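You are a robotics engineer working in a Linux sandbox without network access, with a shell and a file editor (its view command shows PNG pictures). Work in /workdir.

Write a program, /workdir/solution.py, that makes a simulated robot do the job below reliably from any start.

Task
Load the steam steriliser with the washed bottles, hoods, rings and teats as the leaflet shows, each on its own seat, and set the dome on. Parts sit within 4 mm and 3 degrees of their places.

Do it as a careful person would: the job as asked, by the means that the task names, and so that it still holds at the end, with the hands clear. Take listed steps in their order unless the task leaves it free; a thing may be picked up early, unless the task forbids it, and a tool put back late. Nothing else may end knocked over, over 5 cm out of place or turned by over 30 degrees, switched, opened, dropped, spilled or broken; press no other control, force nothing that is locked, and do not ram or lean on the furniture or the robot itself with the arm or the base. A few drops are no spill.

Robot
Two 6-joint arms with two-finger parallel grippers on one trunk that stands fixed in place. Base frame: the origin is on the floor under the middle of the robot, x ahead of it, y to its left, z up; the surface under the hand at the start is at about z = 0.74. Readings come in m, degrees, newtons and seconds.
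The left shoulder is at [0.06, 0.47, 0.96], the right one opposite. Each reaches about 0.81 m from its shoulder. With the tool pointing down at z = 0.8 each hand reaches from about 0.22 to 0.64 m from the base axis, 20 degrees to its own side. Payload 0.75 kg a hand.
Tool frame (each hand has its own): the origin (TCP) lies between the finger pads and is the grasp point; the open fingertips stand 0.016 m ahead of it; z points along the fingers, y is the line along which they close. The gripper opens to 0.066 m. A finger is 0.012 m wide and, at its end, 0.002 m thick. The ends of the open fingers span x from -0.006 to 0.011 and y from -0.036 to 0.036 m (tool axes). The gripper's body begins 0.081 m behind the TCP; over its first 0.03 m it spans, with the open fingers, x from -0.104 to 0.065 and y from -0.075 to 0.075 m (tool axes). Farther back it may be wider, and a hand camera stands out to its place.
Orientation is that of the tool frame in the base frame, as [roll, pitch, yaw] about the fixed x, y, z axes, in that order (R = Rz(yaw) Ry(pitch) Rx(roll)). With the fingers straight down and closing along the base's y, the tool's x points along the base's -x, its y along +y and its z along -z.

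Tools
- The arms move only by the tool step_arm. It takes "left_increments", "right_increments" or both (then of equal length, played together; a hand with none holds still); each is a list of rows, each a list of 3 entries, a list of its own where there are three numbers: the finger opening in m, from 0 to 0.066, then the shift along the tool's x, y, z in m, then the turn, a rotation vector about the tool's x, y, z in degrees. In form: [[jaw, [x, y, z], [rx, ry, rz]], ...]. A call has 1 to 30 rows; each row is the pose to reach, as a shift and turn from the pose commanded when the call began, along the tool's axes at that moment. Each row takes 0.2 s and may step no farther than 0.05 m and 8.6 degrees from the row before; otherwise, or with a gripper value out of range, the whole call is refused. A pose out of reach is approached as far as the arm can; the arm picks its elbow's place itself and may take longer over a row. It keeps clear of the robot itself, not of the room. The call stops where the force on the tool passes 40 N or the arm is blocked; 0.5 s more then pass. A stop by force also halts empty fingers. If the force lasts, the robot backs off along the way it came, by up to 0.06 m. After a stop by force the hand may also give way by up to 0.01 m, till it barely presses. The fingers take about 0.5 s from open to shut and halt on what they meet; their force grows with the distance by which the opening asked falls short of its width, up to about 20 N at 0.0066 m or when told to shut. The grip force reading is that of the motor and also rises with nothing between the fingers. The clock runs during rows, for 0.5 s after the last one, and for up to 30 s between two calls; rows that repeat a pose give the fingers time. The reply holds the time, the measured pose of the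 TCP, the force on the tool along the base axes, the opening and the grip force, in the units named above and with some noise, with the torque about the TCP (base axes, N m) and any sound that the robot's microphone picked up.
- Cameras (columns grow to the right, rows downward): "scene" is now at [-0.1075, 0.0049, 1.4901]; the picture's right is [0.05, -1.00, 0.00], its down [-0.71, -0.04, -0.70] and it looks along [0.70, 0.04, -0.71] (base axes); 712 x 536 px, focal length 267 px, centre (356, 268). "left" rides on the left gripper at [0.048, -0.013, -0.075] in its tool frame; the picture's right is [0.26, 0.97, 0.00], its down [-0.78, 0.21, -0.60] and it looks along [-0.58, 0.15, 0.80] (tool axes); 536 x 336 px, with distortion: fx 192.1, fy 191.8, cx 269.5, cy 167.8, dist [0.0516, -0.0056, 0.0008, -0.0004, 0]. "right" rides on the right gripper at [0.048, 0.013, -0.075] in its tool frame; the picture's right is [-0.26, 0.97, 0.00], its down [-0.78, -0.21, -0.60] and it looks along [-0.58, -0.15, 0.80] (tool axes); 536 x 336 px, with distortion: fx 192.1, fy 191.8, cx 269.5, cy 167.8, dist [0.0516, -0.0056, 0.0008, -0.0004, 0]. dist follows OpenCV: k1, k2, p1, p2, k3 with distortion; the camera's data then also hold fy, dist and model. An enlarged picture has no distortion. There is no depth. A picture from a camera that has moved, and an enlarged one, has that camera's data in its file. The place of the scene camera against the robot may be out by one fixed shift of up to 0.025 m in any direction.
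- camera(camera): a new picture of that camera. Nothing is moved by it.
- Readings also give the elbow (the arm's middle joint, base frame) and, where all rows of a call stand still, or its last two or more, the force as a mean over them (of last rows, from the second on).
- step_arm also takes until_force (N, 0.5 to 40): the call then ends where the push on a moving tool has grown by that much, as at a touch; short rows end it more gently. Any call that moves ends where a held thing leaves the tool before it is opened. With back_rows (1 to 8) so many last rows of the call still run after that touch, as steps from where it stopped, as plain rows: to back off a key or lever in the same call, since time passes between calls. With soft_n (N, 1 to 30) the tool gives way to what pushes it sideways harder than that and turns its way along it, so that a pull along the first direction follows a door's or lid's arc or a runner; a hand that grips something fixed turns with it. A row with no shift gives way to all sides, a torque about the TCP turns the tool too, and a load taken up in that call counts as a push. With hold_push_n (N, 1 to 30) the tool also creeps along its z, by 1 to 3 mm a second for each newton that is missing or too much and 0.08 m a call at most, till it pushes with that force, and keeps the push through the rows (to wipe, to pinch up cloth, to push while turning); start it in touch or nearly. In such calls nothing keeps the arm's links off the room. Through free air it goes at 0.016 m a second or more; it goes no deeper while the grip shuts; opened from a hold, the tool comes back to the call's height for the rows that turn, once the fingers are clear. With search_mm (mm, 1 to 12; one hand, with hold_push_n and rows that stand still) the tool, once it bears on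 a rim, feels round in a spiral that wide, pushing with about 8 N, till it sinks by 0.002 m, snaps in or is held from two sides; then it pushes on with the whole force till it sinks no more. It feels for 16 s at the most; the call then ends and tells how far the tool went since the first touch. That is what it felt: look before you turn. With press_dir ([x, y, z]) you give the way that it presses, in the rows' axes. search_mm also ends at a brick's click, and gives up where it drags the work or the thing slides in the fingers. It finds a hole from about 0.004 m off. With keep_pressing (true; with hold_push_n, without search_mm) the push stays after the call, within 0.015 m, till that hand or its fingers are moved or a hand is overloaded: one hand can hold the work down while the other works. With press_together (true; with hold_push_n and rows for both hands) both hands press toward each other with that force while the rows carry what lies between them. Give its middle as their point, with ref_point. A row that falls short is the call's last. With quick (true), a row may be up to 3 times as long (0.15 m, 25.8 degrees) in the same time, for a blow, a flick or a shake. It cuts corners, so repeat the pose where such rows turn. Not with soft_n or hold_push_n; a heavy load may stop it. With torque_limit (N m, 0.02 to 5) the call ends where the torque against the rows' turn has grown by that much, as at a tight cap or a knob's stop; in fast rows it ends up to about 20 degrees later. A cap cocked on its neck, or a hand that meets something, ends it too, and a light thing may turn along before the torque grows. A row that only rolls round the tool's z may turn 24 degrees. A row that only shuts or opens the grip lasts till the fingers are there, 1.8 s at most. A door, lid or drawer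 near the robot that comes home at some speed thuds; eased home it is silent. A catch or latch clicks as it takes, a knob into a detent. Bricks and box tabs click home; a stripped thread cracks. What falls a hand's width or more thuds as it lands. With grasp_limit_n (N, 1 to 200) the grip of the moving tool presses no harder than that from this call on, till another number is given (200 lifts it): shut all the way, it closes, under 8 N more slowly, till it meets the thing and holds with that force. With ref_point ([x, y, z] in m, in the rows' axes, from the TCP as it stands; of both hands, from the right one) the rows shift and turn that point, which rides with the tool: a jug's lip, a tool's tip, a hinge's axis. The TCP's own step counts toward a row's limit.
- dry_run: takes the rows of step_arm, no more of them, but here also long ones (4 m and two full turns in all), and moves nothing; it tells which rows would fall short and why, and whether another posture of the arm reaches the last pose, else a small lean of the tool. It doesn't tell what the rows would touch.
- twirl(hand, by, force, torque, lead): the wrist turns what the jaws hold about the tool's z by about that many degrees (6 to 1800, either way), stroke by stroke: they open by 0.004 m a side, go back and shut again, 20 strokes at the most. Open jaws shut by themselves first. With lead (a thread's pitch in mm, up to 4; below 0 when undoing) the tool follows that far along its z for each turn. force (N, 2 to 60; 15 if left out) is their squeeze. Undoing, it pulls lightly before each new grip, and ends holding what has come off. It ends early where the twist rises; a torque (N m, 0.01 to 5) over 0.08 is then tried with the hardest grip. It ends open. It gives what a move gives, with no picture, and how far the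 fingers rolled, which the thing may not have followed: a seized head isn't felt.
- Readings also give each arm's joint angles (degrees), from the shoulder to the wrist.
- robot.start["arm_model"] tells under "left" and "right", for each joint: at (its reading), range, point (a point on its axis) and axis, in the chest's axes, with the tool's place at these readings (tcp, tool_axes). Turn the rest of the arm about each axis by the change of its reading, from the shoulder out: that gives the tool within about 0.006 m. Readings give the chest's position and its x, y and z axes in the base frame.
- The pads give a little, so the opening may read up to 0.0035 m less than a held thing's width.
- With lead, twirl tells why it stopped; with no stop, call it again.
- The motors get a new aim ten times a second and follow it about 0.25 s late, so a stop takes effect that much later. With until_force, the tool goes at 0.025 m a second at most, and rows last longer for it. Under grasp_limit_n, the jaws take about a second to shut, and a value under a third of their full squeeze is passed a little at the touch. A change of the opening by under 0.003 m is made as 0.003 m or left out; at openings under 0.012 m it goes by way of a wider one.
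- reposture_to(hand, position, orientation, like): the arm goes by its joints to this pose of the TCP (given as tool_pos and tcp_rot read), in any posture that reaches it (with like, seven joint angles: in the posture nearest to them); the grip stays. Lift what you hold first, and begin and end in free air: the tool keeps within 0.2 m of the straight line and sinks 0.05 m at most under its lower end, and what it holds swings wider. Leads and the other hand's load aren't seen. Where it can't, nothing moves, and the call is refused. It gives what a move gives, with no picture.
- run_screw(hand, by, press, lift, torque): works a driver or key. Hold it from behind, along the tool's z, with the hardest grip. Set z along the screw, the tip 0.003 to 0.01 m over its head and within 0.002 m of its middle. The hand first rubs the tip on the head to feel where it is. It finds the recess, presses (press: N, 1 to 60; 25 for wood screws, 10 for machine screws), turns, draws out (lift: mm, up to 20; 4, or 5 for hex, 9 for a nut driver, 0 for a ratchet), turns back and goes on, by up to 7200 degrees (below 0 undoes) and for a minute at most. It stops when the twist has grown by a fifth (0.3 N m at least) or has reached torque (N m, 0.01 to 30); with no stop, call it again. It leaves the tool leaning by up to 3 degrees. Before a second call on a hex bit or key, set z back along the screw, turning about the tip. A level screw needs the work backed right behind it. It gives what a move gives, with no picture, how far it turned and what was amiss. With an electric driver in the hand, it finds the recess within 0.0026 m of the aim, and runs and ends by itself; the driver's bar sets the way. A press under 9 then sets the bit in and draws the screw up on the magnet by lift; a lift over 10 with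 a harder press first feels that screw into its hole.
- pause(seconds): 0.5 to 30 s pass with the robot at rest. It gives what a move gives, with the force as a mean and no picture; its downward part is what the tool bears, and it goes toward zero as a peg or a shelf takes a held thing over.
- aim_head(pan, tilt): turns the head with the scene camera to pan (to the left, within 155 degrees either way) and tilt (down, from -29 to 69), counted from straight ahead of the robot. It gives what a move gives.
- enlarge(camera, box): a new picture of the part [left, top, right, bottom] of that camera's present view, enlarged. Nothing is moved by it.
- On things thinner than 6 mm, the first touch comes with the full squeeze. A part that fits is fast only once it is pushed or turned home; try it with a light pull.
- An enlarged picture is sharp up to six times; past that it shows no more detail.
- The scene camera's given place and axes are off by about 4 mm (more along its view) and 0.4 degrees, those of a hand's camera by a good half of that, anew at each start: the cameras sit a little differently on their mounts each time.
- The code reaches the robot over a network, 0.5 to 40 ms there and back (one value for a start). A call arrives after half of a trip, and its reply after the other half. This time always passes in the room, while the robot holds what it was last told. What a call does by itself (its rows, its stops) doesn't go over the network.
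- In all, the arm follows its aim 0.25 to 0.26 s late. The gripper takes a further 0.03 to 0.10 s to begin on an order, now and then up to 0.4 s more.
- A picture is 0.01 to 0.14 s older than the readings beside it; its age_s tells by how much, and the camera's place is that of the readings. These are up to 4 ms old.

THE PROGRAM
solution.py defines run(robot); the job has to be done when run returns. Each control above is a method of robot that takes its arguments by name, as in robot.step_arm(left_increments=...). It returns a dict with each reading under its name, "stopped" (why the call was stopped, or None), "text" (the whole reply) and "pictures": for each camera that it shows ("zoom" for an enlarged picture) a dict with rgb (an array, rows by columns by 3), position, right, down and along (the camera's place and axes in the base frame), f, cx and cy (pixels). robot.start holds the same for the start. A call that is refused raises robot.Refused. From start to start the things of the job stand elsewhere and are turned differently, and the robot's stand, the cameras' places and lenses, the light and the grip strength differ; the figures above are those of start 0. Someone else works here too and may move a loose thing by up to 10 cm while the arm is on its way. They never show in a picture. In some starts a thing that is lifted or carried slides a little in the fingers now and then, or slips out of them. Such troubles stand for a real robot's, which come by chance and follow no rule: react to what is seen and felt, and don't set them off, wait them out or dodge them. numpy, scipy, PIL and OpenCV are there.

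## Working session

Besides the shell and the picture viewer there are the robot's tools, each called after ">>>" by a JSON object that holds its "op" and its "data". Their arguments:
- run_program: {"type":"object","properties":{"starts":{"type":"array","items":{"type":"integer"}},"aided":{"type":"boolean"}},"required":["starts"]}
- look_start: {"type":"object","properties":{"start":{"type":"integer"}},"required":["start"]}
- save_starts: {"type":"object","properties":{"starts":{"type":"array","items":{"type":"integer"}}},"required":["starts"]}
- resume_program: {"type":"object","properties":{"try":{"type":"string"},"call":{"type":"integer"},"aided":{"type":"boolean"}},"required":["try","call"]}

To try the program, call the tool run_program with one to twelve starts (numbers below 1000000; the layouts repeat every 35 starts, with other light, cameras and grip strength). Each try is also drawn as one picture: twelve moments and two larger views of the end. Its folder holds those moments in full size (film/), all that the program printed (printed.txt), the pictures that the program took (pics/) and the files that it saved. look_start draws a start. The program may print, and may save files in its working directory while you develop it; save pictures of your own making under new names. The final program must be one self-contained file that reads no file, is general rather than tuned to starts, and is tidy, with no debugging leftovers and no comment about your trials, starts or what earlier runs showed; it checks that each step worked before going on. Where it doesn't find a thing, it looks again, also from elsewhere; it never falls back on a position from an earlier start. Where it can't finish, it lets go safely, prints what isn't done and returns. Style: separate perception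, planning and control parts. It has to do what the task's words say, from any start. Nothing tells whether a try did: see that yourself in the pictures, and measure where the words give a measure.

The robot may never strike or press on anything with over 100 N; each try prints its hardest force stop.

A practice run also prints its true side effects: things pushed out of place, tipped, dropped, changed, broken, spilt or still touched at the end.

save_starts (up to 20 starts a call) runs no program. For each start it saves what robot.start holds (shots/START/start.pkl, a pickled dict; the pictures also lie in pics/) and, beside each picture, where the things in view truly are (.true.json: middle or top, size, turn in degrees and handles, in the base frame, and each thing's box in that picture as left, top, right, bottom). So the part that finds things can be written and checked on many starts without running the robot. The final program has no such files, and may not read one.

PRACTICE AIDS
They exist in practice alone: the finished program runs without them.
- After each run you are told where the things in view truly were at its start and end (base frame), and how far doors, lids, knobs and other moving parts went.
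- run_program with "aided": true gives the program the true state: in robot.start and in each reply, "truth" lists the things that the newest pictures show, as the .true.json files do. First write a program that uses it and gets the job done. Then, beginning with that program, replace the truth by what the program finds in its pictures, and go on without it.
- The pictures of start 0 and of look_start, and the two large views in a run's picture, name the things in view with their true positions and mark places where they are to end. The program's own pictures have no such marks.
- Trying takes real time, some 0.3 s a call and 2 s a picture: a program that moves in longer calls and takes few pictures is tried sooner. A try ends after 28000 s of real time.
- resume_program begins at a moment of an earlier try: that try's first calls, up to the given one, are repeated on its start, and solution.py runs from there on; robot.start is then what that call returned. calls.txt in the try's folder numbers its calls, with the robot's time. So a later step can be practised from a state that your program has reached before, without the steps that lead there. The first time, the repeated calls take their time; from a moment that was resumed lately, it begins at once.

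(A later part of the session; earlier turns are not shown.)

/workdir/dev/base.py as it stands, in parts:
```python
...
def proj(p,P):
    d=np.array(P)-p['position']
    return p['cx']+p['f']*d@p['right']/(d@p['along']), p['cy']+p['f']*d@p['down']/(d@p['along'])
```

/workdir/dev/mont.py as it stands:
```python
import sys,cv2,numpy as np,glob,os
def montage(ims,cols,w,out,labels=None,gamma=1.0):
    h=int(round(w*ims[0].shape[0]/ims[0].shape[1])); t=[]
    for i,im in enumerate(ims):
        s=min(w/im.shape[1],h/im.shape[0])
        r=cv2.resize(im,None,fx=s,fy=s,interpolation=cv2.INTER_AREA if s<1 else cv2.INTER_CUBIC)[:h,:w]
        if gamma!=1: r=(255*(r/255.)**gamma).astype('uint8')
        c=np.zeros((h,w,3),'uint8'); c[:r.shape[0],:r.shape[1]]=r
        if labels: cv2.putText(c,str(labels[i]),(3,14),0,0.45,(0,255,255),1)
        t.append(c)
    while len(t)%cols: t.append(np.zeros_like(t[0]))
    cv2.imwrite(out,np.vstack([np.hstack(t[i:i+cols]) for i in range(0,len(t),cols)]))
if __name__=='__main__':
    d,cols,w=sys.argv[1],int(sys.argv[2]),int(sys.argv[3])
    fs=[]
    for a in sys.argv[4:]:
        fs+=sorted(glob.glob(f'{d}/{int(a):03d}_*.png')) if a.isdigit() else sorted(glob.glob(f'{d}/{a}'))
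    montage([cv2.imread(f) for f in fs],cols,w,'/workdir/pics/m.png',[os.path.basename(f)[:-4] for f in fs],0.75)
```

View /workdir/pics/m.png

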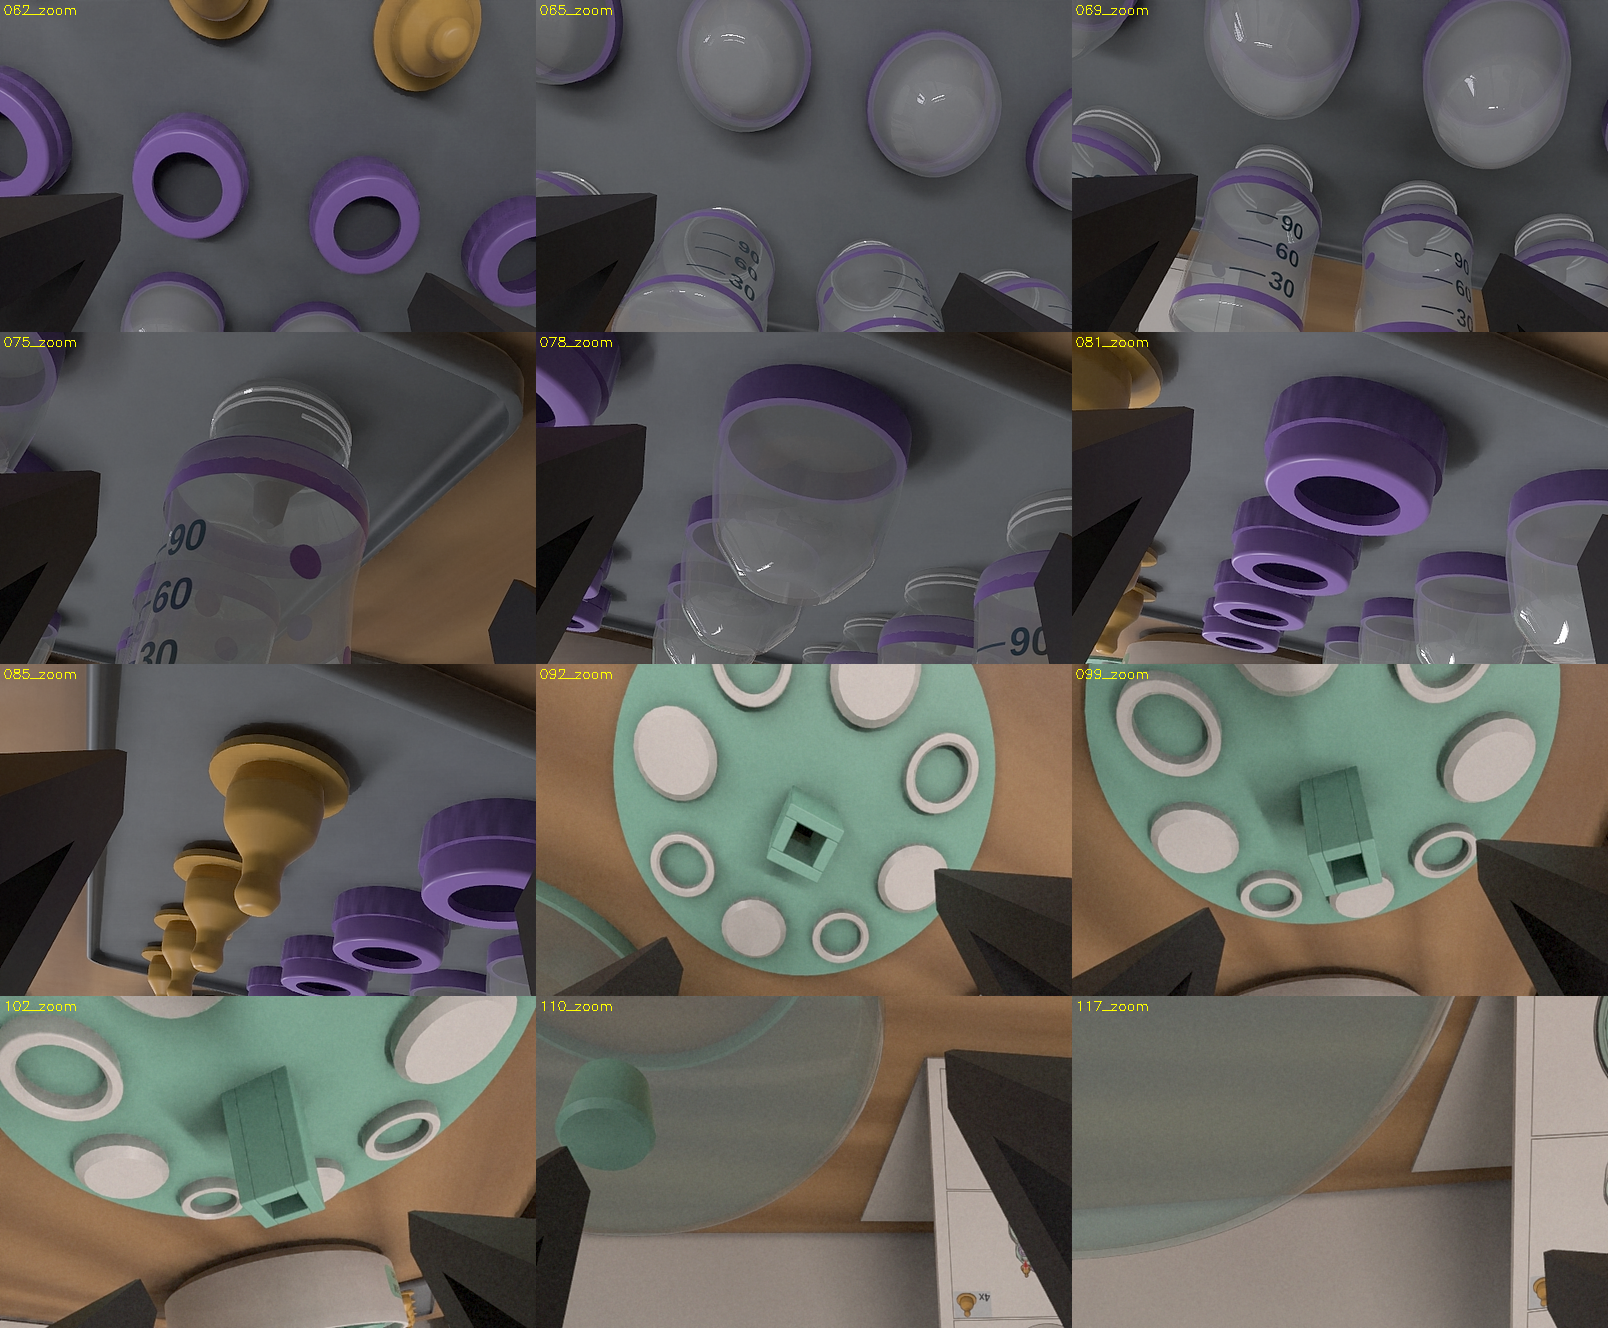

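```bash
mkdir -p /workdir/src; cd /workdir; cat > src/10_geometry.py <<'EOF'
# =====================================================================================
# Geometry
# =====================================================================================

MM = 0.001
UP = np.array([0.0, 0.0, 1.0])


def rot(vector):
    """Rotation matrix of a rotation vector in degrees."""
    x, y, z = np.radians(vector)
    angle = math.sqrt(x * x + y * y + z * z)
    cross = np.array([[0, -z, y], [z, 0, -x], [-y, x, 0]])
    if angle < 1e-9:
        return np.eye(3) + cross
    return np.eye(3) + math.sin(angle) / angle * cross + (1 - math.cos(angle)) / angle**2 * cross @ cross


def rot_vector(matrix):
    return Rotation.from_matrix(matrix).as_rotvec(degrees=True)


def pose(position=(0, 0, 0), rotation=None):
    matrix = np.eye(4)
    matrix[:3, 3] = position
    if rotation is not None:
        matrix[:3, :3] = rotation
    return matrix


def upright(position, yaw=0.0):
    return pose(position, rot([0, 0, yaw]))


def inverse(matrix):
    return pose(-matrix[:3, :3].T @ matrix[:3, 3], matrix[:3, :3].T)


def apply(matrix, points):
    return np.asarray(points) @ matrix[:3, :3].T + matrix[:3, 3]


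def nudge(change):
    """Pose of a small change: a shift in m, then a rotation vector in degrees."""
    return pose(change[:3], rot(change[3:6]))


def shifted(matrix, shift):
    return pose(matrix[:3, 3] + shift, matrix[:3, :3])


def difference(a, b):
    """Shift and turn, in the outer frame's axes, that lead from pose b to pose a."""
    return np.r_[a[:3, 3] - b[:3, 3], rot_vector(a[:3, :3] @ b[:3, :3].T)]


def blend(a, b, share):
    step = difference(b, a) * share
    return pose(a[:3, 3] + step[:3], rot(step[3:]) @ a[:3, :3])


def tilt_of(matrix):
    return math.degrees(math.acos(np.clip(matrix[2, 2], -1, 1)))


def yaw_of(matrix):
    return math.degrees(math.atan2(matrix[1, 0], matrix[0, 0]))


def wrap(angle, period=360.0):
    return (angle + period / 2) % period - period / 2


def polar(radius, angle, height=0.0):
    return np.array([radius * math.cos(math.radians(angle)), radius * math.sin(math.radians(angle)), height])


def norm(vector):
    return float(np.linalg.norm(vector))


EOF
cat > src/20_outline.py <<'EOF'
# =====================================================================================
# Shapes: the edges that a thing shows to a camera, and what it hides
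# =====================================================================================

# An edge is told by a contrast: weights of log red, green and blue, and the step that counts as sure.
GREEN, PURPLE, AMBER, WHITE, DARK, BRIGHT, LINE = range(7)
CONTRASTS = np.array([
    [-1.0, 1.0, 0.0, 0.12],
    [0.0, -1.0, 1.0, 0.16],
    [1.0, 0.0, -1.0, 0.35],
    [1.0, -0.8, 0.3, 0.20],
    [-0.33, -0.34, -0.33, 0.35],
    [0.33, 0.34, 0.33, 0.25],
    [0.33, 0.34, 0.33, 0.10],
])
Edges = namedtuple("Edges", "points tangents outward kinds facing")


def join_edges(pieces):
    return Edges(*(np.concatenate(column) for column in zip(*pieces)))


def revolve(radial, axial, angles):
    return np.stack(np.broadcast_arrays(radial * np.cos(angles), radial * np.sin(angles), axial), -1)


def spread(length, spacing):
    count = max(1, int(length / spacing + 0.5))
    return (np.arange(count) + 0.5) / count


class Circle:
    """A circular edge round a vertical axis; `outward` is (radial, axial) and points off the colour."""

    def __init__(self, radius, height, kind, outward=(1, 0), centre=(0, 0), spacing=3, face=(0, 1)):
        angles = 2 * np.pi * spread(2 * np.pi * radius, spacing)
        self.points = (revolve(radius, height, angles) + [*centre, 0]) * MM
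        self.tangents = revolve(1.0, 0.0, angles + np.pi / 2)
        self.outward = revolve(*outward, angles)
        self.face = revolve(*face, angles)
        self.kinds = np.full(len(angles), kind)

    def edges(self, eye):
        facing = np.sum(self.face * (eye - self.points), 1) > 0
        return Edges(self.points, self.tangents, self.outward, self.kinds, facing)


class Lathe:
    """Outline of a turned shape. The profile (radius, height in mm) runs outward, up and inward."""

    def __init__(self, profile, kind, centre=(0, 0), spacing=3):
        self.profile = np.array(profile, float) * MM
        self.centre = np.array([*centre, 0.0]) * MM
        self.kind = kind
        steps = np.diff(self.profile, axis=0)
        lengths = np.linalg.norm(steps, axis=1)
        normals = np.c_[steps[:, 1], -steps[:, 0]] / lengths[:, None]
        corners = []
        for i in range(1, len(steps)):
            if steps[i - 1, 0] * steps[i, 1] > steps[i - 1, 1] * steps[i, 0]:
                angles = 2 * np.pi * spread(2 * np.pi * self.profile[i, 0], spacing * MM)
                corners.append([revolve(*self.profile[i], angles), revolve(1.0, 0.0, angles + np.pi / 2),
                                revolve(*normals[i - 1], angles), revolve(*normals[i], angles)])
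        self.corners = [np.concatenate(column) for column in zip(*corners)]
        self.walls = np.array([[*(self.profile[i] + share * steps[i]), *normals[i], side]
                               for i in np.flatnonzero(normals[:, 0] > 0.05)
                               for share in spread(lengths[i], spacing * MM) for side in (-1, 1)])

    def edges(self, eye):
        eye = eye - self.centre
        points, tangents, before, after = self.corners
        grazed = (np.sum(before * (eye - points), 1) > 0) != (np.sum(after * (eye - points), 1) > 0)
        radius, height, radial, axial, side = self.walls.T
        cosine = (radial * radius - axial * (eye[2] - height)) / (radial * max(math.hypot(*eye[:2]), 1e-6))
        angles = math.atan2(eye[1], eye[0]) + side * np.arccos(np.clip(cosine, -1, 1))
        points = np.r_[points, revolve(radius, height, angles)] + self.centre
        return Edges(points, np.r_[tangents, revolve(-axial, radial, angles)],
                     np.r_[before + after, revolve(radial, axial, angles)],
                     np.full(len(points), self.kind), np.r_[grazed, np.abs(cosine) < 0.95])


class Lines:
    """Straight edges: rows of (start, end, outward) in mm."""

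    def __init__(self, rows, kind, spacing=2):
        parts = []
        for start, end, outward in np.array(rows, float):
            shares = spread(norm(end - start), spacing)[:, None]
            parts.append([(start + shares * (end - start)) * MM,
                          np.tile((end - start) / norm(end - start), (len(shares), 1)),
                          np.tile(outward / norm(outward), (len(shares), 1))])
        points, tangents, outward = (np.concatenate(column) for column in zip(*parts))
        self.fixed = Edges(points, tangents, outward, np.full(len(points), kind), np.ones(len(points), bool))

    def edges(self, eye):
        return self.fixed


def solid(profile, centre=(0, 0), hollow=False):
    """Rows (x, y, z0, z1, r0, r1, hollow) of the cone frusta under a profile."""
    return [[*centre, z0, z1, r0, r1, hollow] for (r0, z0), (r1, z1) in zip(profile, profile[1:]) if z1 > z0]


class Shape:
    """What a thing looks like: its edges, and the frusta with which it hides others."""

    def __init__(self, features, frusta=()):
        self.features = features
        self.frusta = np.array(frusta, float).reshape(-1, 7) * ([MM] * 6 + [1])

    def edges(self, eye):
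        return join_edges([feature.edges(eye) for feature in self.features])

    def hides(self, points, eye):
        """Which of the points (in this shape's frame) cannot be seen from the eye."""
        if not len(self.frusta):
            return np.zeros(len(points), bool)
        x, y, z0, z1, r0, r1, hollow = self.frusta.T[:, None, :]
        ray = eye - points
        rise = np.where(np.abs(ray[:, 2:]) < 1e-9, 1e-9, ray[:, 2:])
        clear = 1.5 * MM / np.linalg.norm(ray, axis=1, keepdims=True)
        enter, leave = np.sort([(z0 - points[:, 2:]) / rise, (z1 - points[:, 2:]) / rise], axis=0)
        enter, leave = np.maximum(enter, clear), np.minimum(leave, 1.0)
        slope = (r1 - r0) / (z1 - z0)
        radius = r0 + slope * (points[:, 2:] - z0) - 0.4 * MM * (1 - hollow)
        dx, dy = points[:, :1] - x, points[:, 1:2] - y
        a = ray[:, :1] ** 2 + ray[:, 1:2] ** 2 - (slope * rise) ** 2
        b = dx * ray[:, :1] + dy * ray[:, 1:2] - radius * slope * rise
        nearest = np.clip(-b / np.where(a > 1e-12, a, 1e-12), enter, leave)
        depth = np.array([(a * t + 2 * b) * t + dx**2 + dy**2 - radius**2 for t in (enter, nearest, leave)])
        hit = (enter < leave) & (depth.min(0) < 0) & ((hollow == 0) | (depth.max(0) > 0))
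        return hit.any(1)


EOF
cat > src/30_fitting.py <<'EOF'
# =====================================================================================
# Perception: fitting shapes to pictures
# =====================================================================================

class Picture:
    """One camera picture with its lens. `read_pose` is the camera's pose as the robot reports it."""

    def __init__(self, data):
        self.rgb = cv2.GaussianBlur(np.asarray(data["rgb"], np.float32), (0, 0), 0.7)
        self.size = np.array(self.rgb.shape[1::-1])
        self.focal = np.array([data["f"], data.get("fy", data["f"])], float)
        self.centre = np.array([data["cx"], data["cy"]], float) - 0.5
        self.distortion = np.array(data.get("dist", np.zeros(5)), float)
        axes = Rotation.from_matrix(np.array([data["right"], data["down"], data["along"]]).T).as_matrix()
        self.read_pose = pose(data["position"], axes)
        self.covered = np.zeros(self.rgb.shape[:2], np.uint8)

    def project(self, points):
        """Pixels of points given in the camera's frame."""
        x, y = np.moveaxis(points[..., :2] / np.maximum(points[..., 2:], 1e-3), -1, 0)
        k1, k2, p1, p2, k3 = self.distortion
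        r2 = np.minimum(x * x + y * y, 4.0)
        gain = 1 + r2 * (k1 + r2 * (k2 + r2 * k3))
        bent = np.stack([x * gain + 2 * p1 * x * y + p2 * (r2 + 2 * x * x),
                         y * gain + p1 * (r2 + 2 * y * y) + 2 * p2 * x * y], -1)
        return bent * self.focal + self.centre

    def sample(self, pixels):
        """Colours at a two-dimensional array of pixel places."""
        return cv2.remap(self.rgb, pixels.astype(np.float32), None, cv2.INTER_LINEAR, borderMode=cv2.BORDER_REPLICATE)

    def shows(self, pixels, border=3):
        inside = np.all((pixels >= border) & (pixels <= self.size - 1 - border), -1)
        column, row = np.moveaxis(np.clip(pixels, 0, self.size - 1).astype(int), -1, 0)
        return inside & (self.covered[row, column] == 0)

    def cover(self, points):
        """Leave out the part of the picture behind a convex body (points in the camera's frame)."""
        points = points[points[:, 2] > 5 * MM]
        if len(points) > 2:
            hull = cv2.convexHull(np.clip(self.project(points), -5000, 5000).astype(np.int32))
            cv2.fillConvexPoly(self.covered, hull, 1)
            cv2.polylines(self.covered, [hull], True, 1, 5)


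class Outline:
    """The edges of a shape that a picture should show, given the shape's pose in the camera's frame."""

    def __init__(self, picture, shape, place, others=()):
        eye = inverse(place)[:3, 3]
        edges = shape.edges(eye)
        index = np.flatnonzero(edges.facing)
        seen = apply(place, edges.points[index])
        index = index[(seen[:, 2] > 10 * MM) & picture.shows(picture.project(seen))]
        index = index[~shape.hides(edges.points[index], eye)]
        for other, other_place in others:
            into = inverse(other_place)
            index = index[~other.hides(apply(into @ place, edges.points[index]), into[:3, 3])]
        self.picture, self.index = picture, index
        self.points, self.kinds = edges.points[index], edges.kinds[index]
        self.pixels = self.project(place)
        along, out = (picture.project(apply(place, self.points + 0.1 * MM * way[index])) - self.pixels
                      for way in (edges.tangents, edges.outward))
        normals = along[:, ::-1] * [1, -1] / np.maximum(np.linalg.norm(along, axis=1, keepdims=True), 1e-9)
        self.normals = normals * np.where(np.sum(normals * out, 1, keepdims=True) < 0, -1, 1)

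    def project(self, place):
        return self.picture.project(apply(place, self.points))

    def evidence(self, pixels, gap=2.0):
        """How well (-1 to 1) the colours either side of each edge agree, for rows of shifted outlines."""
        weights = CONTRASTS[self.kinds]
        inner, outer = (np.sum(np.log(self.picture.sample(pixels + side * gap * self.normals) + 8) * weights[:, :3], -1)
                        for side in (-1, 1))
        return np.where(self.kinds == LINE, 0, np.clip((inner - outer) / weights[:, 3], -1, 1))

    def match(self, reach):
        """Look across each edge for the like edge in the picture: its offset in pixels and how sure it is."""
        step = 0.5 if reach <= 6 else 1.0
        gap, half = int(2 / step), int(1 / step)
        offsets = np.arange(-int(reach / step) - gap - 1, int(reach / step) + gap + 2) * step
        sideways = self.normals[:, None, ::-1] * [1, -1]
        track = self.pixels[:, None] + offsets[:, None] * self.normals[:, None]
        colours = sum(self.picture.sample(track + side * sideways) for side in (-1, 0, 1)) / 3
        weights = CONTRASTS[self.kinds]
        level = np.sum(np.log(colours + 8) * weights[:, None, :3], -1) / weights[:, 3:]
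        before, here, after = level[:, :-2 * gap], level[:, gap:-gap], level[:, 2 * gap:]
        slope = np.linalg.norm(colours[:, 2 * half:] - colours[:, :-2 * half], axis=2)[:, gap - half:half - gap]
        line = (self.kinds == LINE)[:, None]
        strength = np.where(line, before + after - 2 * here, slope)
        sure = np.clip(np.where(line, np.minimum(before, after) - here, before - after), 0, 1)
        offsets = offsets[gap + 1:-gap - 1]
        left, mid, right = strength[:, :-2], strength[:, 1:-1], strength[:, 2:]
        sure = sure[:, 1:-1] * ((mid >= left) & (mid > right))
        merit = sure * np.sqrt(np.maximum(mid, 0)) * np.exp(-0.7 * (offsets / reach) ** 2)
        pick = np.arange(len(merit)), merit.argmax(1)
        bend = np.maximum(2 * mid[pick] - left[pick] - right[pick], 1e-6)
        return offsets[pick[1]] + step * np.clip((right[pick] - left[pick]) / (2 * bend), -0.5, 0.5), sure[pick]


Fit = namedtuple("Fit", "change covariance support count")
Term = namedtuple("Term", "picture shape place others")
EDGE_NOISE = 1.0    # pixels; generous, since neighbouring edge points err alike


def fit(terms, spreads, reaches=(8, 5, 3, 2), start=None):
    """Robust least squares of outlines against pictures.

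    terms(change) lists the Terms for a vector of unknowns; `spreads` are the unknowns' prior deviations.
    Support is, per term, the share of its expected edge points that were found where the fit puts them.
    """
    spreads = np.asarray(spreads, float)
    change = np.zeros(len(spreads)) if start is None else np.array(start, float)
    for reach in reaches:
        outlines = [Outline(*term) for term in terms(change)]
        sizes = [len(outline.points) for outline in outlines]
        if sum(sizes) < 8:
            return Fit(change, np.diag(spreads**2), np.zeros(len(sizes)), np.array(sizes))
        offsets, sure = np.concatenate([o.match(reach) for o in outlines if len(o.points)], axis=1)

        def moved(vector):
            return np.concatenate([np.sum((o.project(term.place) - o.pixels) * o.normals, 1)
                                   for o, term in zip(outlines, terms(vector))])

        slopes = np.array([moved(change + 1e-3 * unit) for unit in np.diag(spreads)]).T / 1e-3
        scale = max(0.5, reach / 4)
        step = np.zeros(len(spreads))
        for width in (2 * scale, 1.5 * scale, scale, scale):
            miss = offsets - slopes @ step
            weight = sure**2 / (1 + (miss / width) ** 2) ** 2 / max(EDGE_NOISE, scale) ** 2
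            information = slopes.T @ (weight[:, None] * slopes) + np.eye(len(spreads))
            step = np.linalg.solve(information, slopes.T @ (weight * offsets) - change / spreads)
        change = change + step * spreads
    found = (sure > 0.4) & (np.abs(offsets - slopes @ step) < 1.2)
    support = [part.mean() if len(part) else 0.0 for part in np.split(found, np.cumsum(sizes)[:-1])]
    return Fit(change, np.linalg.inv(information) * np.outer(spreads, spreads), np.array(support), np.array(sizes))


EOF
cat > src/00_head.py <<'EOF'
import math
from collections import namedtuple

import cv2
import numpy as np
from scipy.spatial.transform import Rotation


EOF
cat > dev/common.py <<'EOF'
import pickle,glob,json,sys,os,time
for _f in ['00_head','10_geometry','20_outline','30_fitting']: exec(open(f'/workdir/src/{_f}.py').read())
np.set_printoptions(precision=4,suppress=True,linewidth=170)
sys.path.insert(0,'/workdir/dev')
from mont import montage
def load_log(path):
    out=[]
    for i,(tag,r,cmd) in enumerate(pickle.load(open(path,'rb'))):
        if tag!='move':
            d=list(r['pictures'].values())[0]; p=Picture(d); p.raw=d['rgb']; p.kind=tag[0]; p.cam=tag[1]; p.state=tag[2]; p.num=i+1; p.data=d
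            out.append(p)
    return out
def draw(pic,terms,scale=1.5,reach=None,gamma=0.8):
    im=cv2.resize((255*(pic.raw[:,:,::-1]/255.)**gamma).astype('uint8'),None,fx=scale,fy=scale,interpolation=cv2.INTER_CUBIC)
    for t in terms:
        o=Outline(*t)
        if not len(o.points): continue
        if reach: off,sure=o.match(reach)
        for i,px in enumerate(o.pixels):
            c=(0,255,255) if not reach else ((0,0,255) if sure[i]<0.4 else (255,0,0) if abs(off[i])<1.2 else (0,255,255))
            cv2.circle(im,tuple((((px+0.5)*scale-0.5)*8).astype(int).tolist()),8,c,-1,cv2.LINE_AA,3)
    return im
EOF
cat > dev/a2.py <<'EOF'
exec(open('dev/common.py').read())
P={p.num:p for p in load_log('runs/005_start15/log.pkl')}
pickle.dump([(p.num,p.kind,p.cam) for p in P.values()],open('/tmp/x','wb'))
# rectify the scene zoom on a plane
p=P[5]
def rect(p,C,z,half,res=0.0003):
    g=np.arange(-half,half,res); X,Y=np.meshgrid(g,g,indexing='ij')
    W=np.stack([C[0]-X,C[1]-Y,X*0+z],-1)
    im=p.sample(p.project(apply(inverse(p.read_pose),W))).astype('uint8')[:,:,::-1].copy()
    for k in np.arange(-half,half+1e-9,0.02):
        i=int((k+half)/res); cv2.line(im,(i,0),(i,len(g)),(0,255,255) if abs(k)<1e-6 else (120,120,120),1); cv2.line(im,(0,i),(len(g),i),(0,255,255) if abs(k)<1e-6 else (120,120,120),1)
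    return im
cv2.imwrite('pics/m.png',np.hstack([rect(P[5],[.426,.1],0.79,0.12),rect(P[6],[.342,-.143],0.745,0.12)]))
EOF
python3 dev/a2.py
```

```text
(no output)
```

View /workdir/pics/m.png

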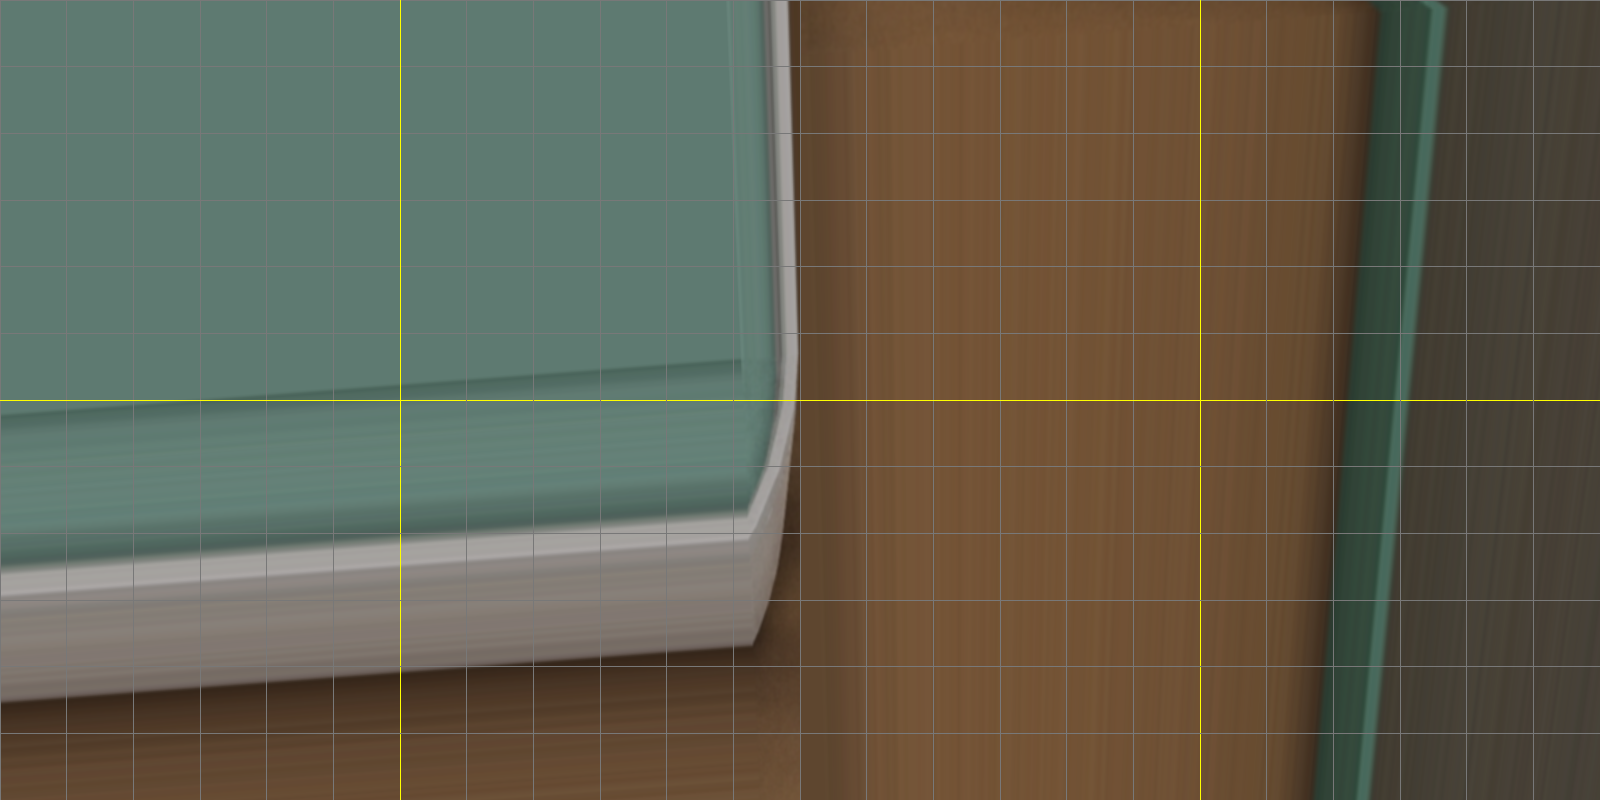

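```bash
cd /workdir; sed -i 's/rect(P\[5\],\[.426/rect(P[4],[.426/; s/rect(P\[6\]/rect(P[5]/' dev/a2.py; echo "print([(p.num,p.kind[0]+p.cam[0]) for p in P.values()])" >> dev/a2.py; python3 dev/a2.py
```

```text
[(3, 'cs'), (4, 'zs'), (5, 'zs'), (6, 'zs'), (7, 'zs'), (8, 'zs'), (9, 'zs'), (10, 'zs'), (13, 'cl'), (14, 'zl'), (16, 'cl'), (17, 'zl'), (19, 'cl'), (20, 'zl'), (22, 'cl'), (23, 'zl'), (25, 'cl'), (26, 'zl'), (28, 'cl'), (29, 'zl'), (31, 'cl'), (32, 'zl'), (34, 'cl'), (35, 'zl'), (37, 'cl'), (38, 'zl'), (40, 'cl'), (41, 'zl'), (43, 'cl'), (44, 'zl'), (46, 'cl'), (47, 'zl'), (49, 'cl'), (50, 'zl'), (54, 'cl'), (55, 'zl'), (57, 'cl'), (58, 'zl'), (60, 'cl'), (61, 'zl'), (65, 'cl'), (66, 'zl'), (68, 'cl'), (69, 'zl'), (71, 'cl'), (72, 'zl'), (74, 'cl'), (75, 'zl'), (80, 'cr'), (81, 'zr'), (83, 'cr'), (84, 'zr'), (86, 'cr'), (87, 'zr'), (89, 'cr'), (90, 'zr'), (92, 'cr'), (93, 'zr'), (96, 'cr'), (97, 'zr'), (99, 'cr'), (100, 'zr'), (102, 'cr'), (103, 'zr')]
```

View /workdir/pics/m.png

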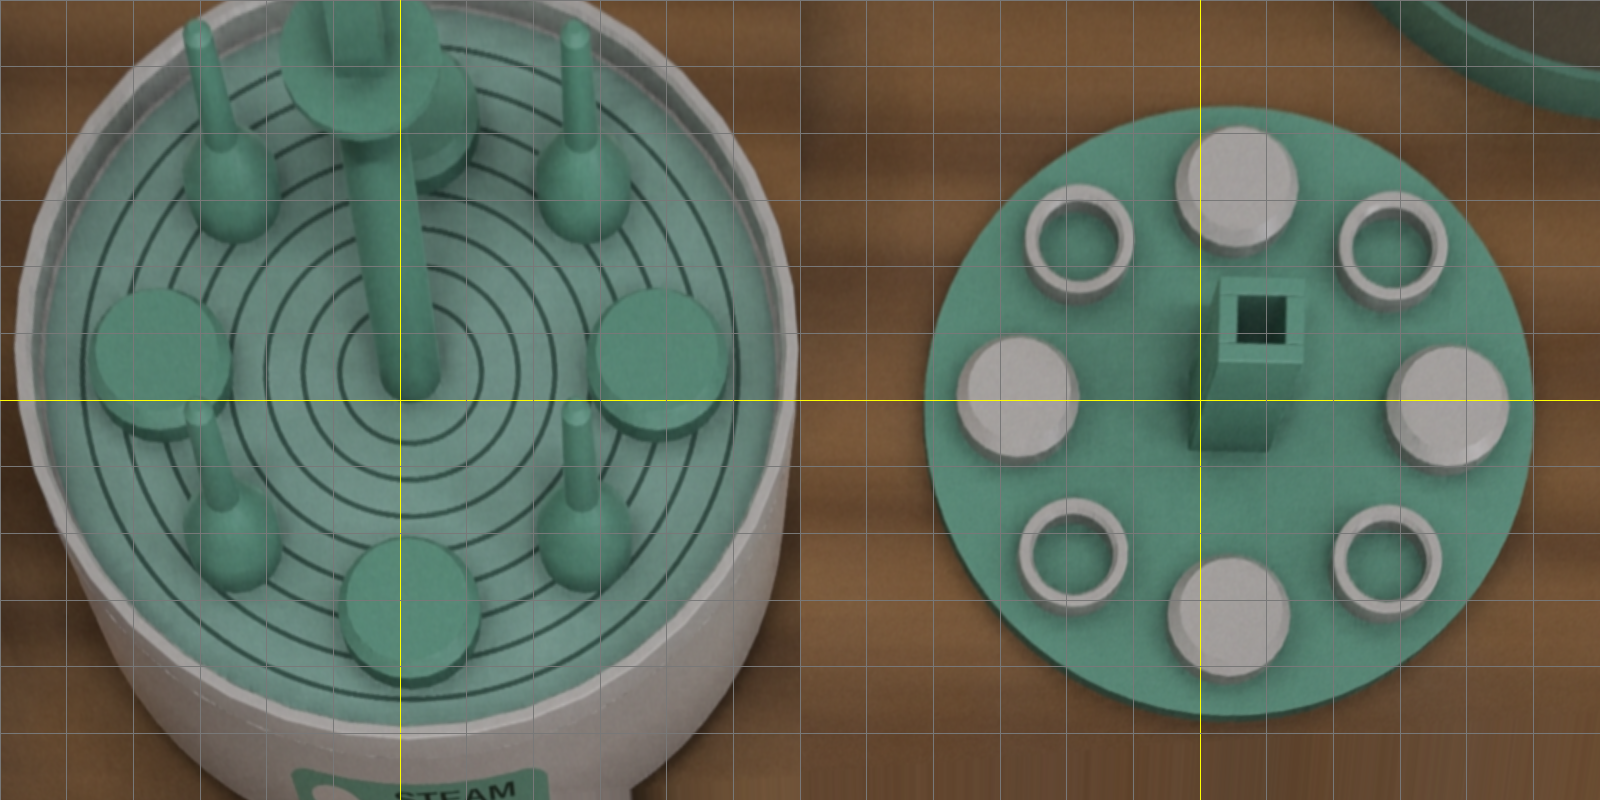

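```bash
cd /workdir; cat >> dev/common.py <<'EOF'
def coarse(pic,shape,place,rng,others=(),step=2):
    o=Outline(pic,shape,place,others)
    g=np.arange(-rng,rng+1,step); S=np.stack(np.meshgrid(g,g),-1).reshape(-1,2)
    sc=o.evidence(o.pixels[None]+S[:,None],gap=2.5).mean(1)
    s=S[sc.argmax()]; c=place[:3,3]
    a=np.array([*((o.pixels.mean(0)-pic.centre)/pic.focal),1]); b=a+[*(s/pic.focal),0]
    w=np.degrees(np.cross(a/norm(a),b/norm(b)))
    return pose(rotation=rot(w))@place
def fit1(pic,shape,place,others=(),reaches=(12,8,5,3,2),sp=(.01,.01,.01,5,5,5)):
    f=fit(lambda c:[Term(pic,shape,place@nudge(c),others)],sp,reaches)
    return place@nudge(f.change),f
def ba(make,G,free,views,its=(5,3,2,2),fixpose=False):
    """make(G)->shape ; views: list of [pic,place,others]"""
    for reach in its:
        sh=make(G); H=np.zeros((len(free),)*2); g=np.zeros(len(free)); keep=[]; rms=[]
        alts=[make({**G,k:G[k]+1e-4}) for k in free]
        for v in views:
            pic,place,oth=v
            o=Outline(pic,sh,place,oth)
            if len(o.points)<10: continue
            off,sure=o.match(reach); eye=inverse(place)[:3,3]
            Jp=np.array([np.sum((o.project(place@nudge(u*1e-5))-o.pixels)*o.normals,1)/1e-5 for u in np.eye(6)]).T
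            Jg=np.array([np.sum((pic.project(apply(place,a.edges(eye).points[o.index]))-o.pixels)*o.normals,1)/1e-4 for a in alts]).T
            w=sure**2/(1+(off/max(.6,reach/2.5))**2)**2
            A=Jp.T@(w[:,None]*Jp)+np.diag(1/np.array([.005]*3+[3]*3)**2)*(1e8 if fixpose else 1); B=Jp.T@(w[:,None]*Jg); Ai=np.linalg.inv(A); bp=Jp.T@(w*off)
            H+=Jg.T@(w[:,None]*Jg)-B.T@Ai@B; g+=Jg.T@(w*off)-B.T@Ai@bp; keep.append((v,Ai,B,bp))
            rms.append((np.sqrt((w*off**2).sum()/w.sum()),((sure>.4)&(abs(off)<1.2)).mean()))
        H+=np.eye(len(free))*.5
        d=np.linalg.solve(H,g)
        for k,x in zip(free,d): G[k]+=x
        for v,Ai,B,bp in keep: v[1]=v[1]@nudge(Ai@(bp-B@d))
    sd=np.sqrt(np.diag(np.linalg.inv(H)))
    print('rms,support',np.mean(rms,0)); print(', '.join(f'{k}={G[k]:.2f}({s:.2f})' for k,s in zip(free,sd)))
CAM_IN_TOOL={}
def tool_read(p,h):
    s=p.state; return pose(s[h+'_tool_pos'],Rotation.from_euler('xyz',s[h+'_tcp_rot'],degrees=True).as_matrix())
def cover_fingers(p):
    h=p.cam
    if h=='scene': return
    T=inverse(p.read_pose)@tool_read(p,h); j=p.state[h+'_opening']/2*1000
    for s in (-1,1):
        pts=[[x,s*(j+y),z] for x,y,z in [(-8,-2,18),(13,-2,18),(-8,5,18),(13,5,18),(-25,-2,-50),(34,-2,-45),(-25,24,-50),(34,24,-45)]]
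        p.cover(apply(T,np.array(pts)*MM))
EOF
cat > dev/g1.py <<'EOF'
exec(open('dev/common.py').read())
P={p.num:p for p in load_log('runs/005_start15/log.pkl')}
for p in P.values(): cover_fingers(p)
G=dict(fz=60,l0=21.5,dl=10.95,padR=74,padr=21.2,padh=4,padc=1.5,padH=6,pegR=74,pr0=14,ph1=8,pr1=13,ph2=24,pr2=4,ph3=55,pr3=3.5,rim=115.7,rimi=111.5,rimz=68,post=8.5,flr=20,flz0=155,flz=158,base=115)
def make(G,N={}):
    g=type('g',(),G); F=[];S=[]
    def lathe(prof,kind,c=(0,0),sp=3):
        l=Lathe(prof,kind,c,sp); F.append(l); S.extend(solid(prof,c))
    for i in range(8): F.append(Circle(g.l0+i*g.dl,g.fz,LINE,spacing=(g.l0+i*g.dl)*2*np.pi/(30+10*i)))
    for a in range(4):
        lathe([(0,g.fz),(g.padr,g.fz),(g.padr,g.fz+g.padh),(g.padr-g.padc,g.fz+g.padH),(0,g.fz+g.padH)],GREEN,polar(g.padR,90*a)[:2])
        lathe([(0,g.fz),(g.pr0,g.fz),(g.pr1,g.fz+g.ph1),(g.pr2,g.fz+g.ph2),(g.pr3,g.fz+g.ph3),(0,g.fz+g.ph3)],GREEN,polar(g.pegR,90*a+45)[:2])
    lathe([(0,g.fz),(g.post,g.fz),(g.post,g.flz0-8),(g.flr,g.flz0),(g.flr,g.flz),(0,g.flz)],GREEN)
    F.append(Circle(g.rim,g.rimz,BRIGHT,spacing=6)); F.append(Circle(g.rimi,g.rimz,BRIGHT,(-1,0),spacing=6))
    S+=solid([(g.rimi,g.fz),(g.rimi,g.rimz)],hollow=True)+solid([(8,g.flz),(8,185)])
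    return Shape(F,S)
W=upright([.426,.1,.74]); sh=make(G); views=[]
for n in [4]+list(range(13,51)):
    if n in P and P[n].kind=='zoom':
        p=P[n]; pl=coarse(p,sh,inverse(p.read_pose)@W,40); pl,f=fit1(p,sh,pl,reaches=(12,12,8,8,5,3,2)); print(n,f.support,difference(W@inverse(pl),p.read_pose)); views.append([p,pl,()])
pickle.dump([(v[0].num,v[1]) for v in views],open('/tmp/v1.pkl','wb'))
montage([draw(v[0],[Term(v[0],sh,v[1],())],1.5) for v in [views[i] for i in (0,1,7,10)]],2,800,'pics/m.png')
EOF
python3 dev/g1.py
```

```text
4 [0.7397] [-0.0107  0.0083  0.0081 -0.2712 -0.1907 -0.2089]
14 [0.8173] [-0.0035  0.0006  0.0112 -2.1598 -1.126  -2.0022]
17 [0.8116] [-0.0023 -0.0006  0.011  -1.9102 -1.0977 -1.907 ]
20 [0.8005] [-0.0007  0.0002  0.0113 -1.9302 -1.4602 -1.6657]
23 [0.7705] [-0.0066 -0.0008  0.0121 -1.9634 -1.3762 -1.9255]
26 [0.8] [-0.0075 -0.0034  0.0127 -1.7229 -1.5006 -1.8183]
29 [0.8057] [-0.0059  0.0025  0.0115 -1.6053 -1.8136 -1.8722]
32 [0.812] [-0.0068  0.0035  0.01   -1.3878 -1.9308 -1.783 ]
35 [0.7795] [-0.0025  0.0058  0.0089 -0.9174 -2.2808 -1.1489]
38 [0.7812] [-0.0117  0.0005  0.011  -1.6778 -0.92   -2.5135]
41 [0.7204] [-0.0155  0.0012  0.0083 -1.0786 -0.0791 -2.8107]
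44 [0.806] [-0.0129  0.0018  0.0124 -1.2109 -1.0909 -2.5459]
47 [0.7294] [-0.007  -0.0083  0.0107 -0.0182 -2.4814 -0.1651]
50 [0.8166] [-0.004   0.0006  0.0143 -1.7596 -1.3939 -1.9307]
```

View /workdir/pics/m.png

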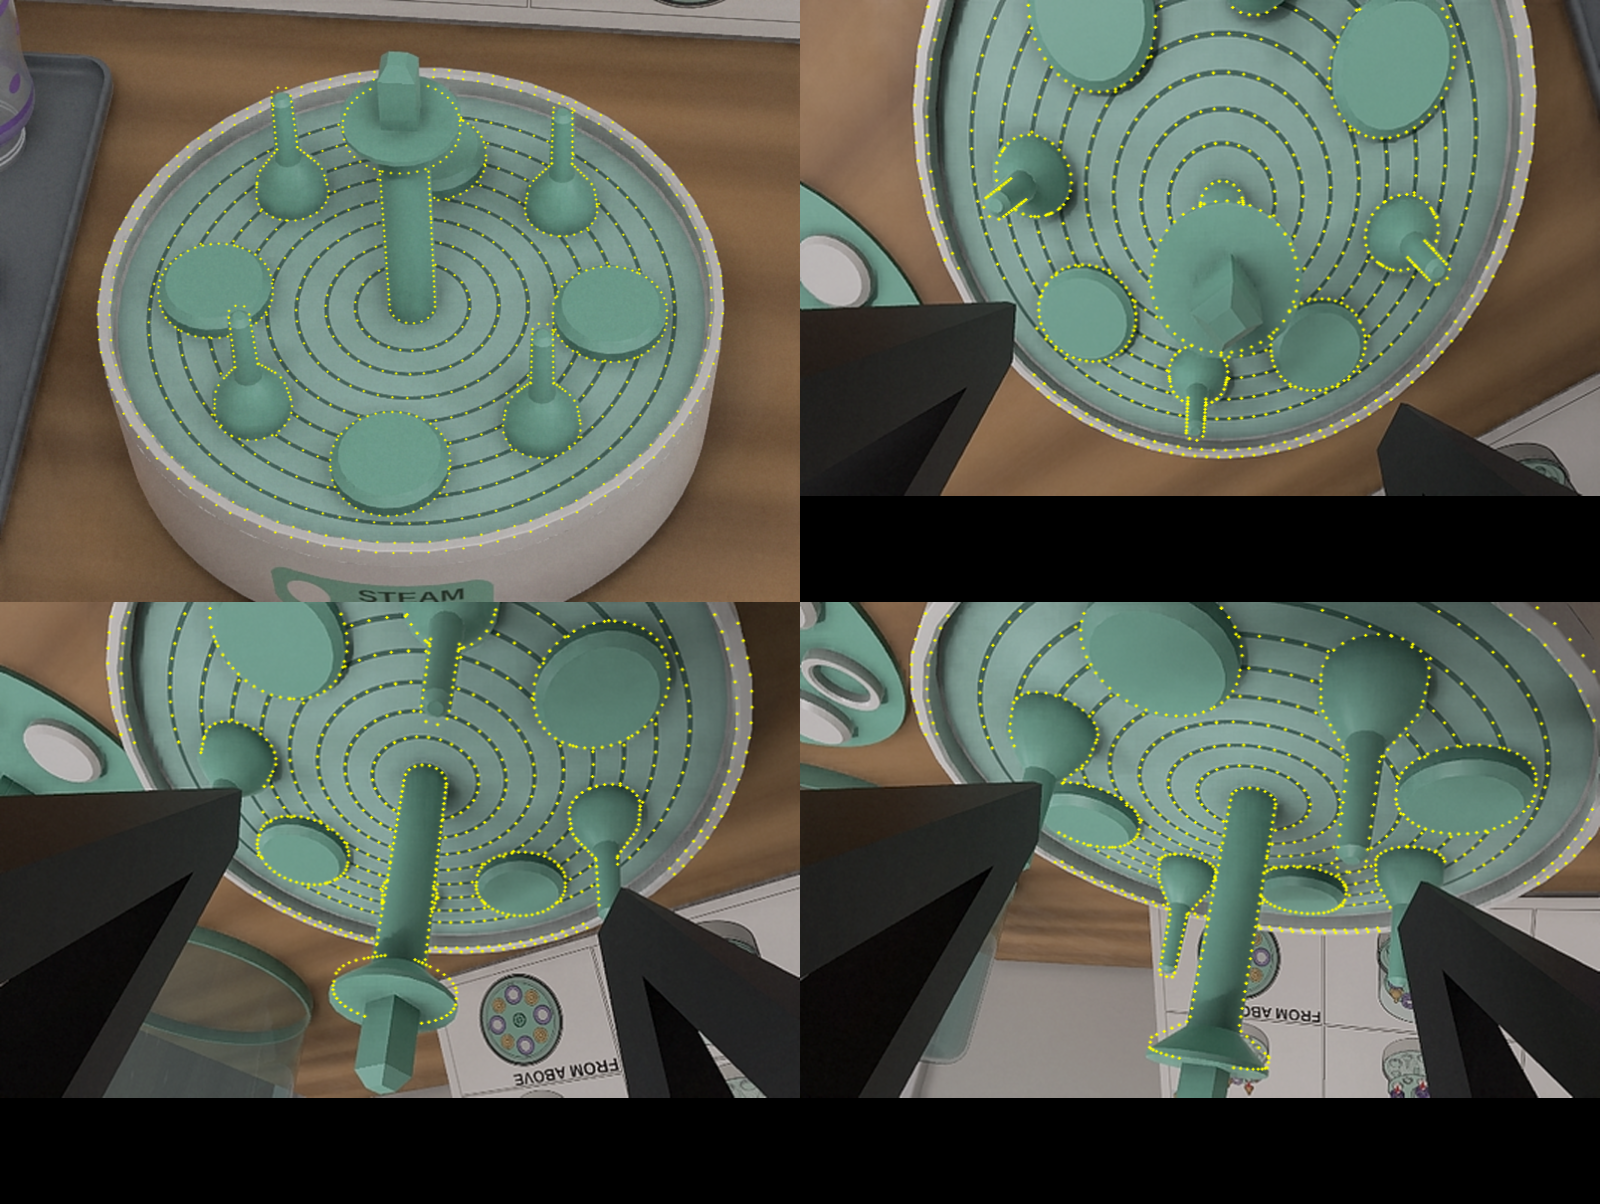

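```bash
cd /workdir; python3 - <<'EOF'
s=open('src/20_outline.py').read()
a=s.index('class Lines:'); b=s.index('def solid(')
s=s[:a]+'''class Block:
    """Outline of a square shape. The profile is (half width, height) in mm, from the bottom up."""

    def __init__(self, profile, kind, spacing=2):
        self.kind = kind
        profile = np.array([(0, profile[0][1]), *profile, (0, profile[-1][1])], float)
        steps = np.diff(profile, axis=0)
        normals = np.c_[steps[:, 1], -steps[:, 0]] / np.linalg.norm(steps, axis=1, keepdims=True)
        rows = []
        for side in np.arange(4) * np.pi / 2:
            def corner(level, turn):
                return revolve(profile[level, 0] * math.sqrt(2), profile[level, 1], side + turn * np.pi / 4)

            for i in range(1, len(profile) - 1):
                face = revolve(*normals[i], side)
                rows.append([corner(i, -1), corner(i, 1), revolve(*normals[i - 1], side), face])
                if i < len(profile) - 2:
                    rows.append([corner(i, 1), corner(i + 1, 1), face, revolve(*normals[i], side + np.pi / 2)])
        self.samples = np.array([[(start + share * (end - start)) * MM, (end - start) / norm(end - start), one, other]
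                                 for start, end, one, other in rows for share in spread(norm(end - start), spacing)])

    def edges(self, eye):
        points, tangents, one, other = np.moveaxis(self.samples, 1, 0)
        grazed = (np.sum(one * (eye - points), 1) > 0) != (np.sum(other * (eye - points), 1) > 0)
        return Edges(points, tangents, one + other, np.full(len(points), self.kind), grazed)


'''+s[b:]
open('src/20_outline.py','w').write(s)
s=open('dev/g1.py').read()
s=s.replace("base=115)","base=115,tw=6.2,tz=178,tt=3.5,top=185,fl2=148,bz=0)").replace("ph3=55","ph3=53").replace("flz0=155,flz=158","flz0=157,flz=160").replace("g.flz0-8","g.fl2")
s=s.replace("    S+=solid([(g.rimi","    F.append(Block([(g.tw,g.flz),(g.tw,g.tz),(g.tt,g.top)],GREEN,1.5))\n    S+=solid([(g.rimi").replace("solid([(8,g.flz),(8,185)])","solid([(6,g.flz),(6,178)])")
s=s[:s.index('pickle.dump')].replace("print(n,f.support,difference(W@inverse(pl),p.read_pose)); ","")
s+='''
free=[k for k in G if k not in('fz','rim','base','bz')]
ba(make,G,free,views,(6,5,4,3,3,2,2,2))
sh=make(G)
pickle.dump((G,[(v[0].num,v[1]) for v in views]),open('/tmp/v1.pkl','wb'))
montage([draw(v[0],[Term(v[0],sh,v[1],())],1.5,2) for v in [views[i] for i in (0,8,7,10)]],2,800,'pics/m.png')
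'''
open('dev/g1.py','w').write(s)
EOF
time python3 dev/g1.py
```

```text
rms,support [0.2228 0.8639]
l0=21.21(0.02), dl=10.97(0.01), padR=73.89(0.04), padr=21.07(0.02), padh=5.22(0.08), padc=3.35(0.52), padH=8.43(0.40), pegR=73.86(0.03), pr0=13.85(0.03), ph1=6.94(0.18), pr1=14.01(0.05), ph2=21.29(0.23), pr2=4.96(0.06), ph3=51.68(0.15), pr3=4.04(0.04), rimi=110.59(0.03), rimz=68.43(0.07), post=9.15(0.03), flr=20.51(0.04), flz0=159.30(0.14), flz=161.29(0.08), tw=6.23(0.03), tz=183.93(0.24), tt=3.22(0.23), top=189.18(0.28), fl2=148.67(0.23)
real	0m6.966s
user	0m6.835s
sys	0m0.478s
```

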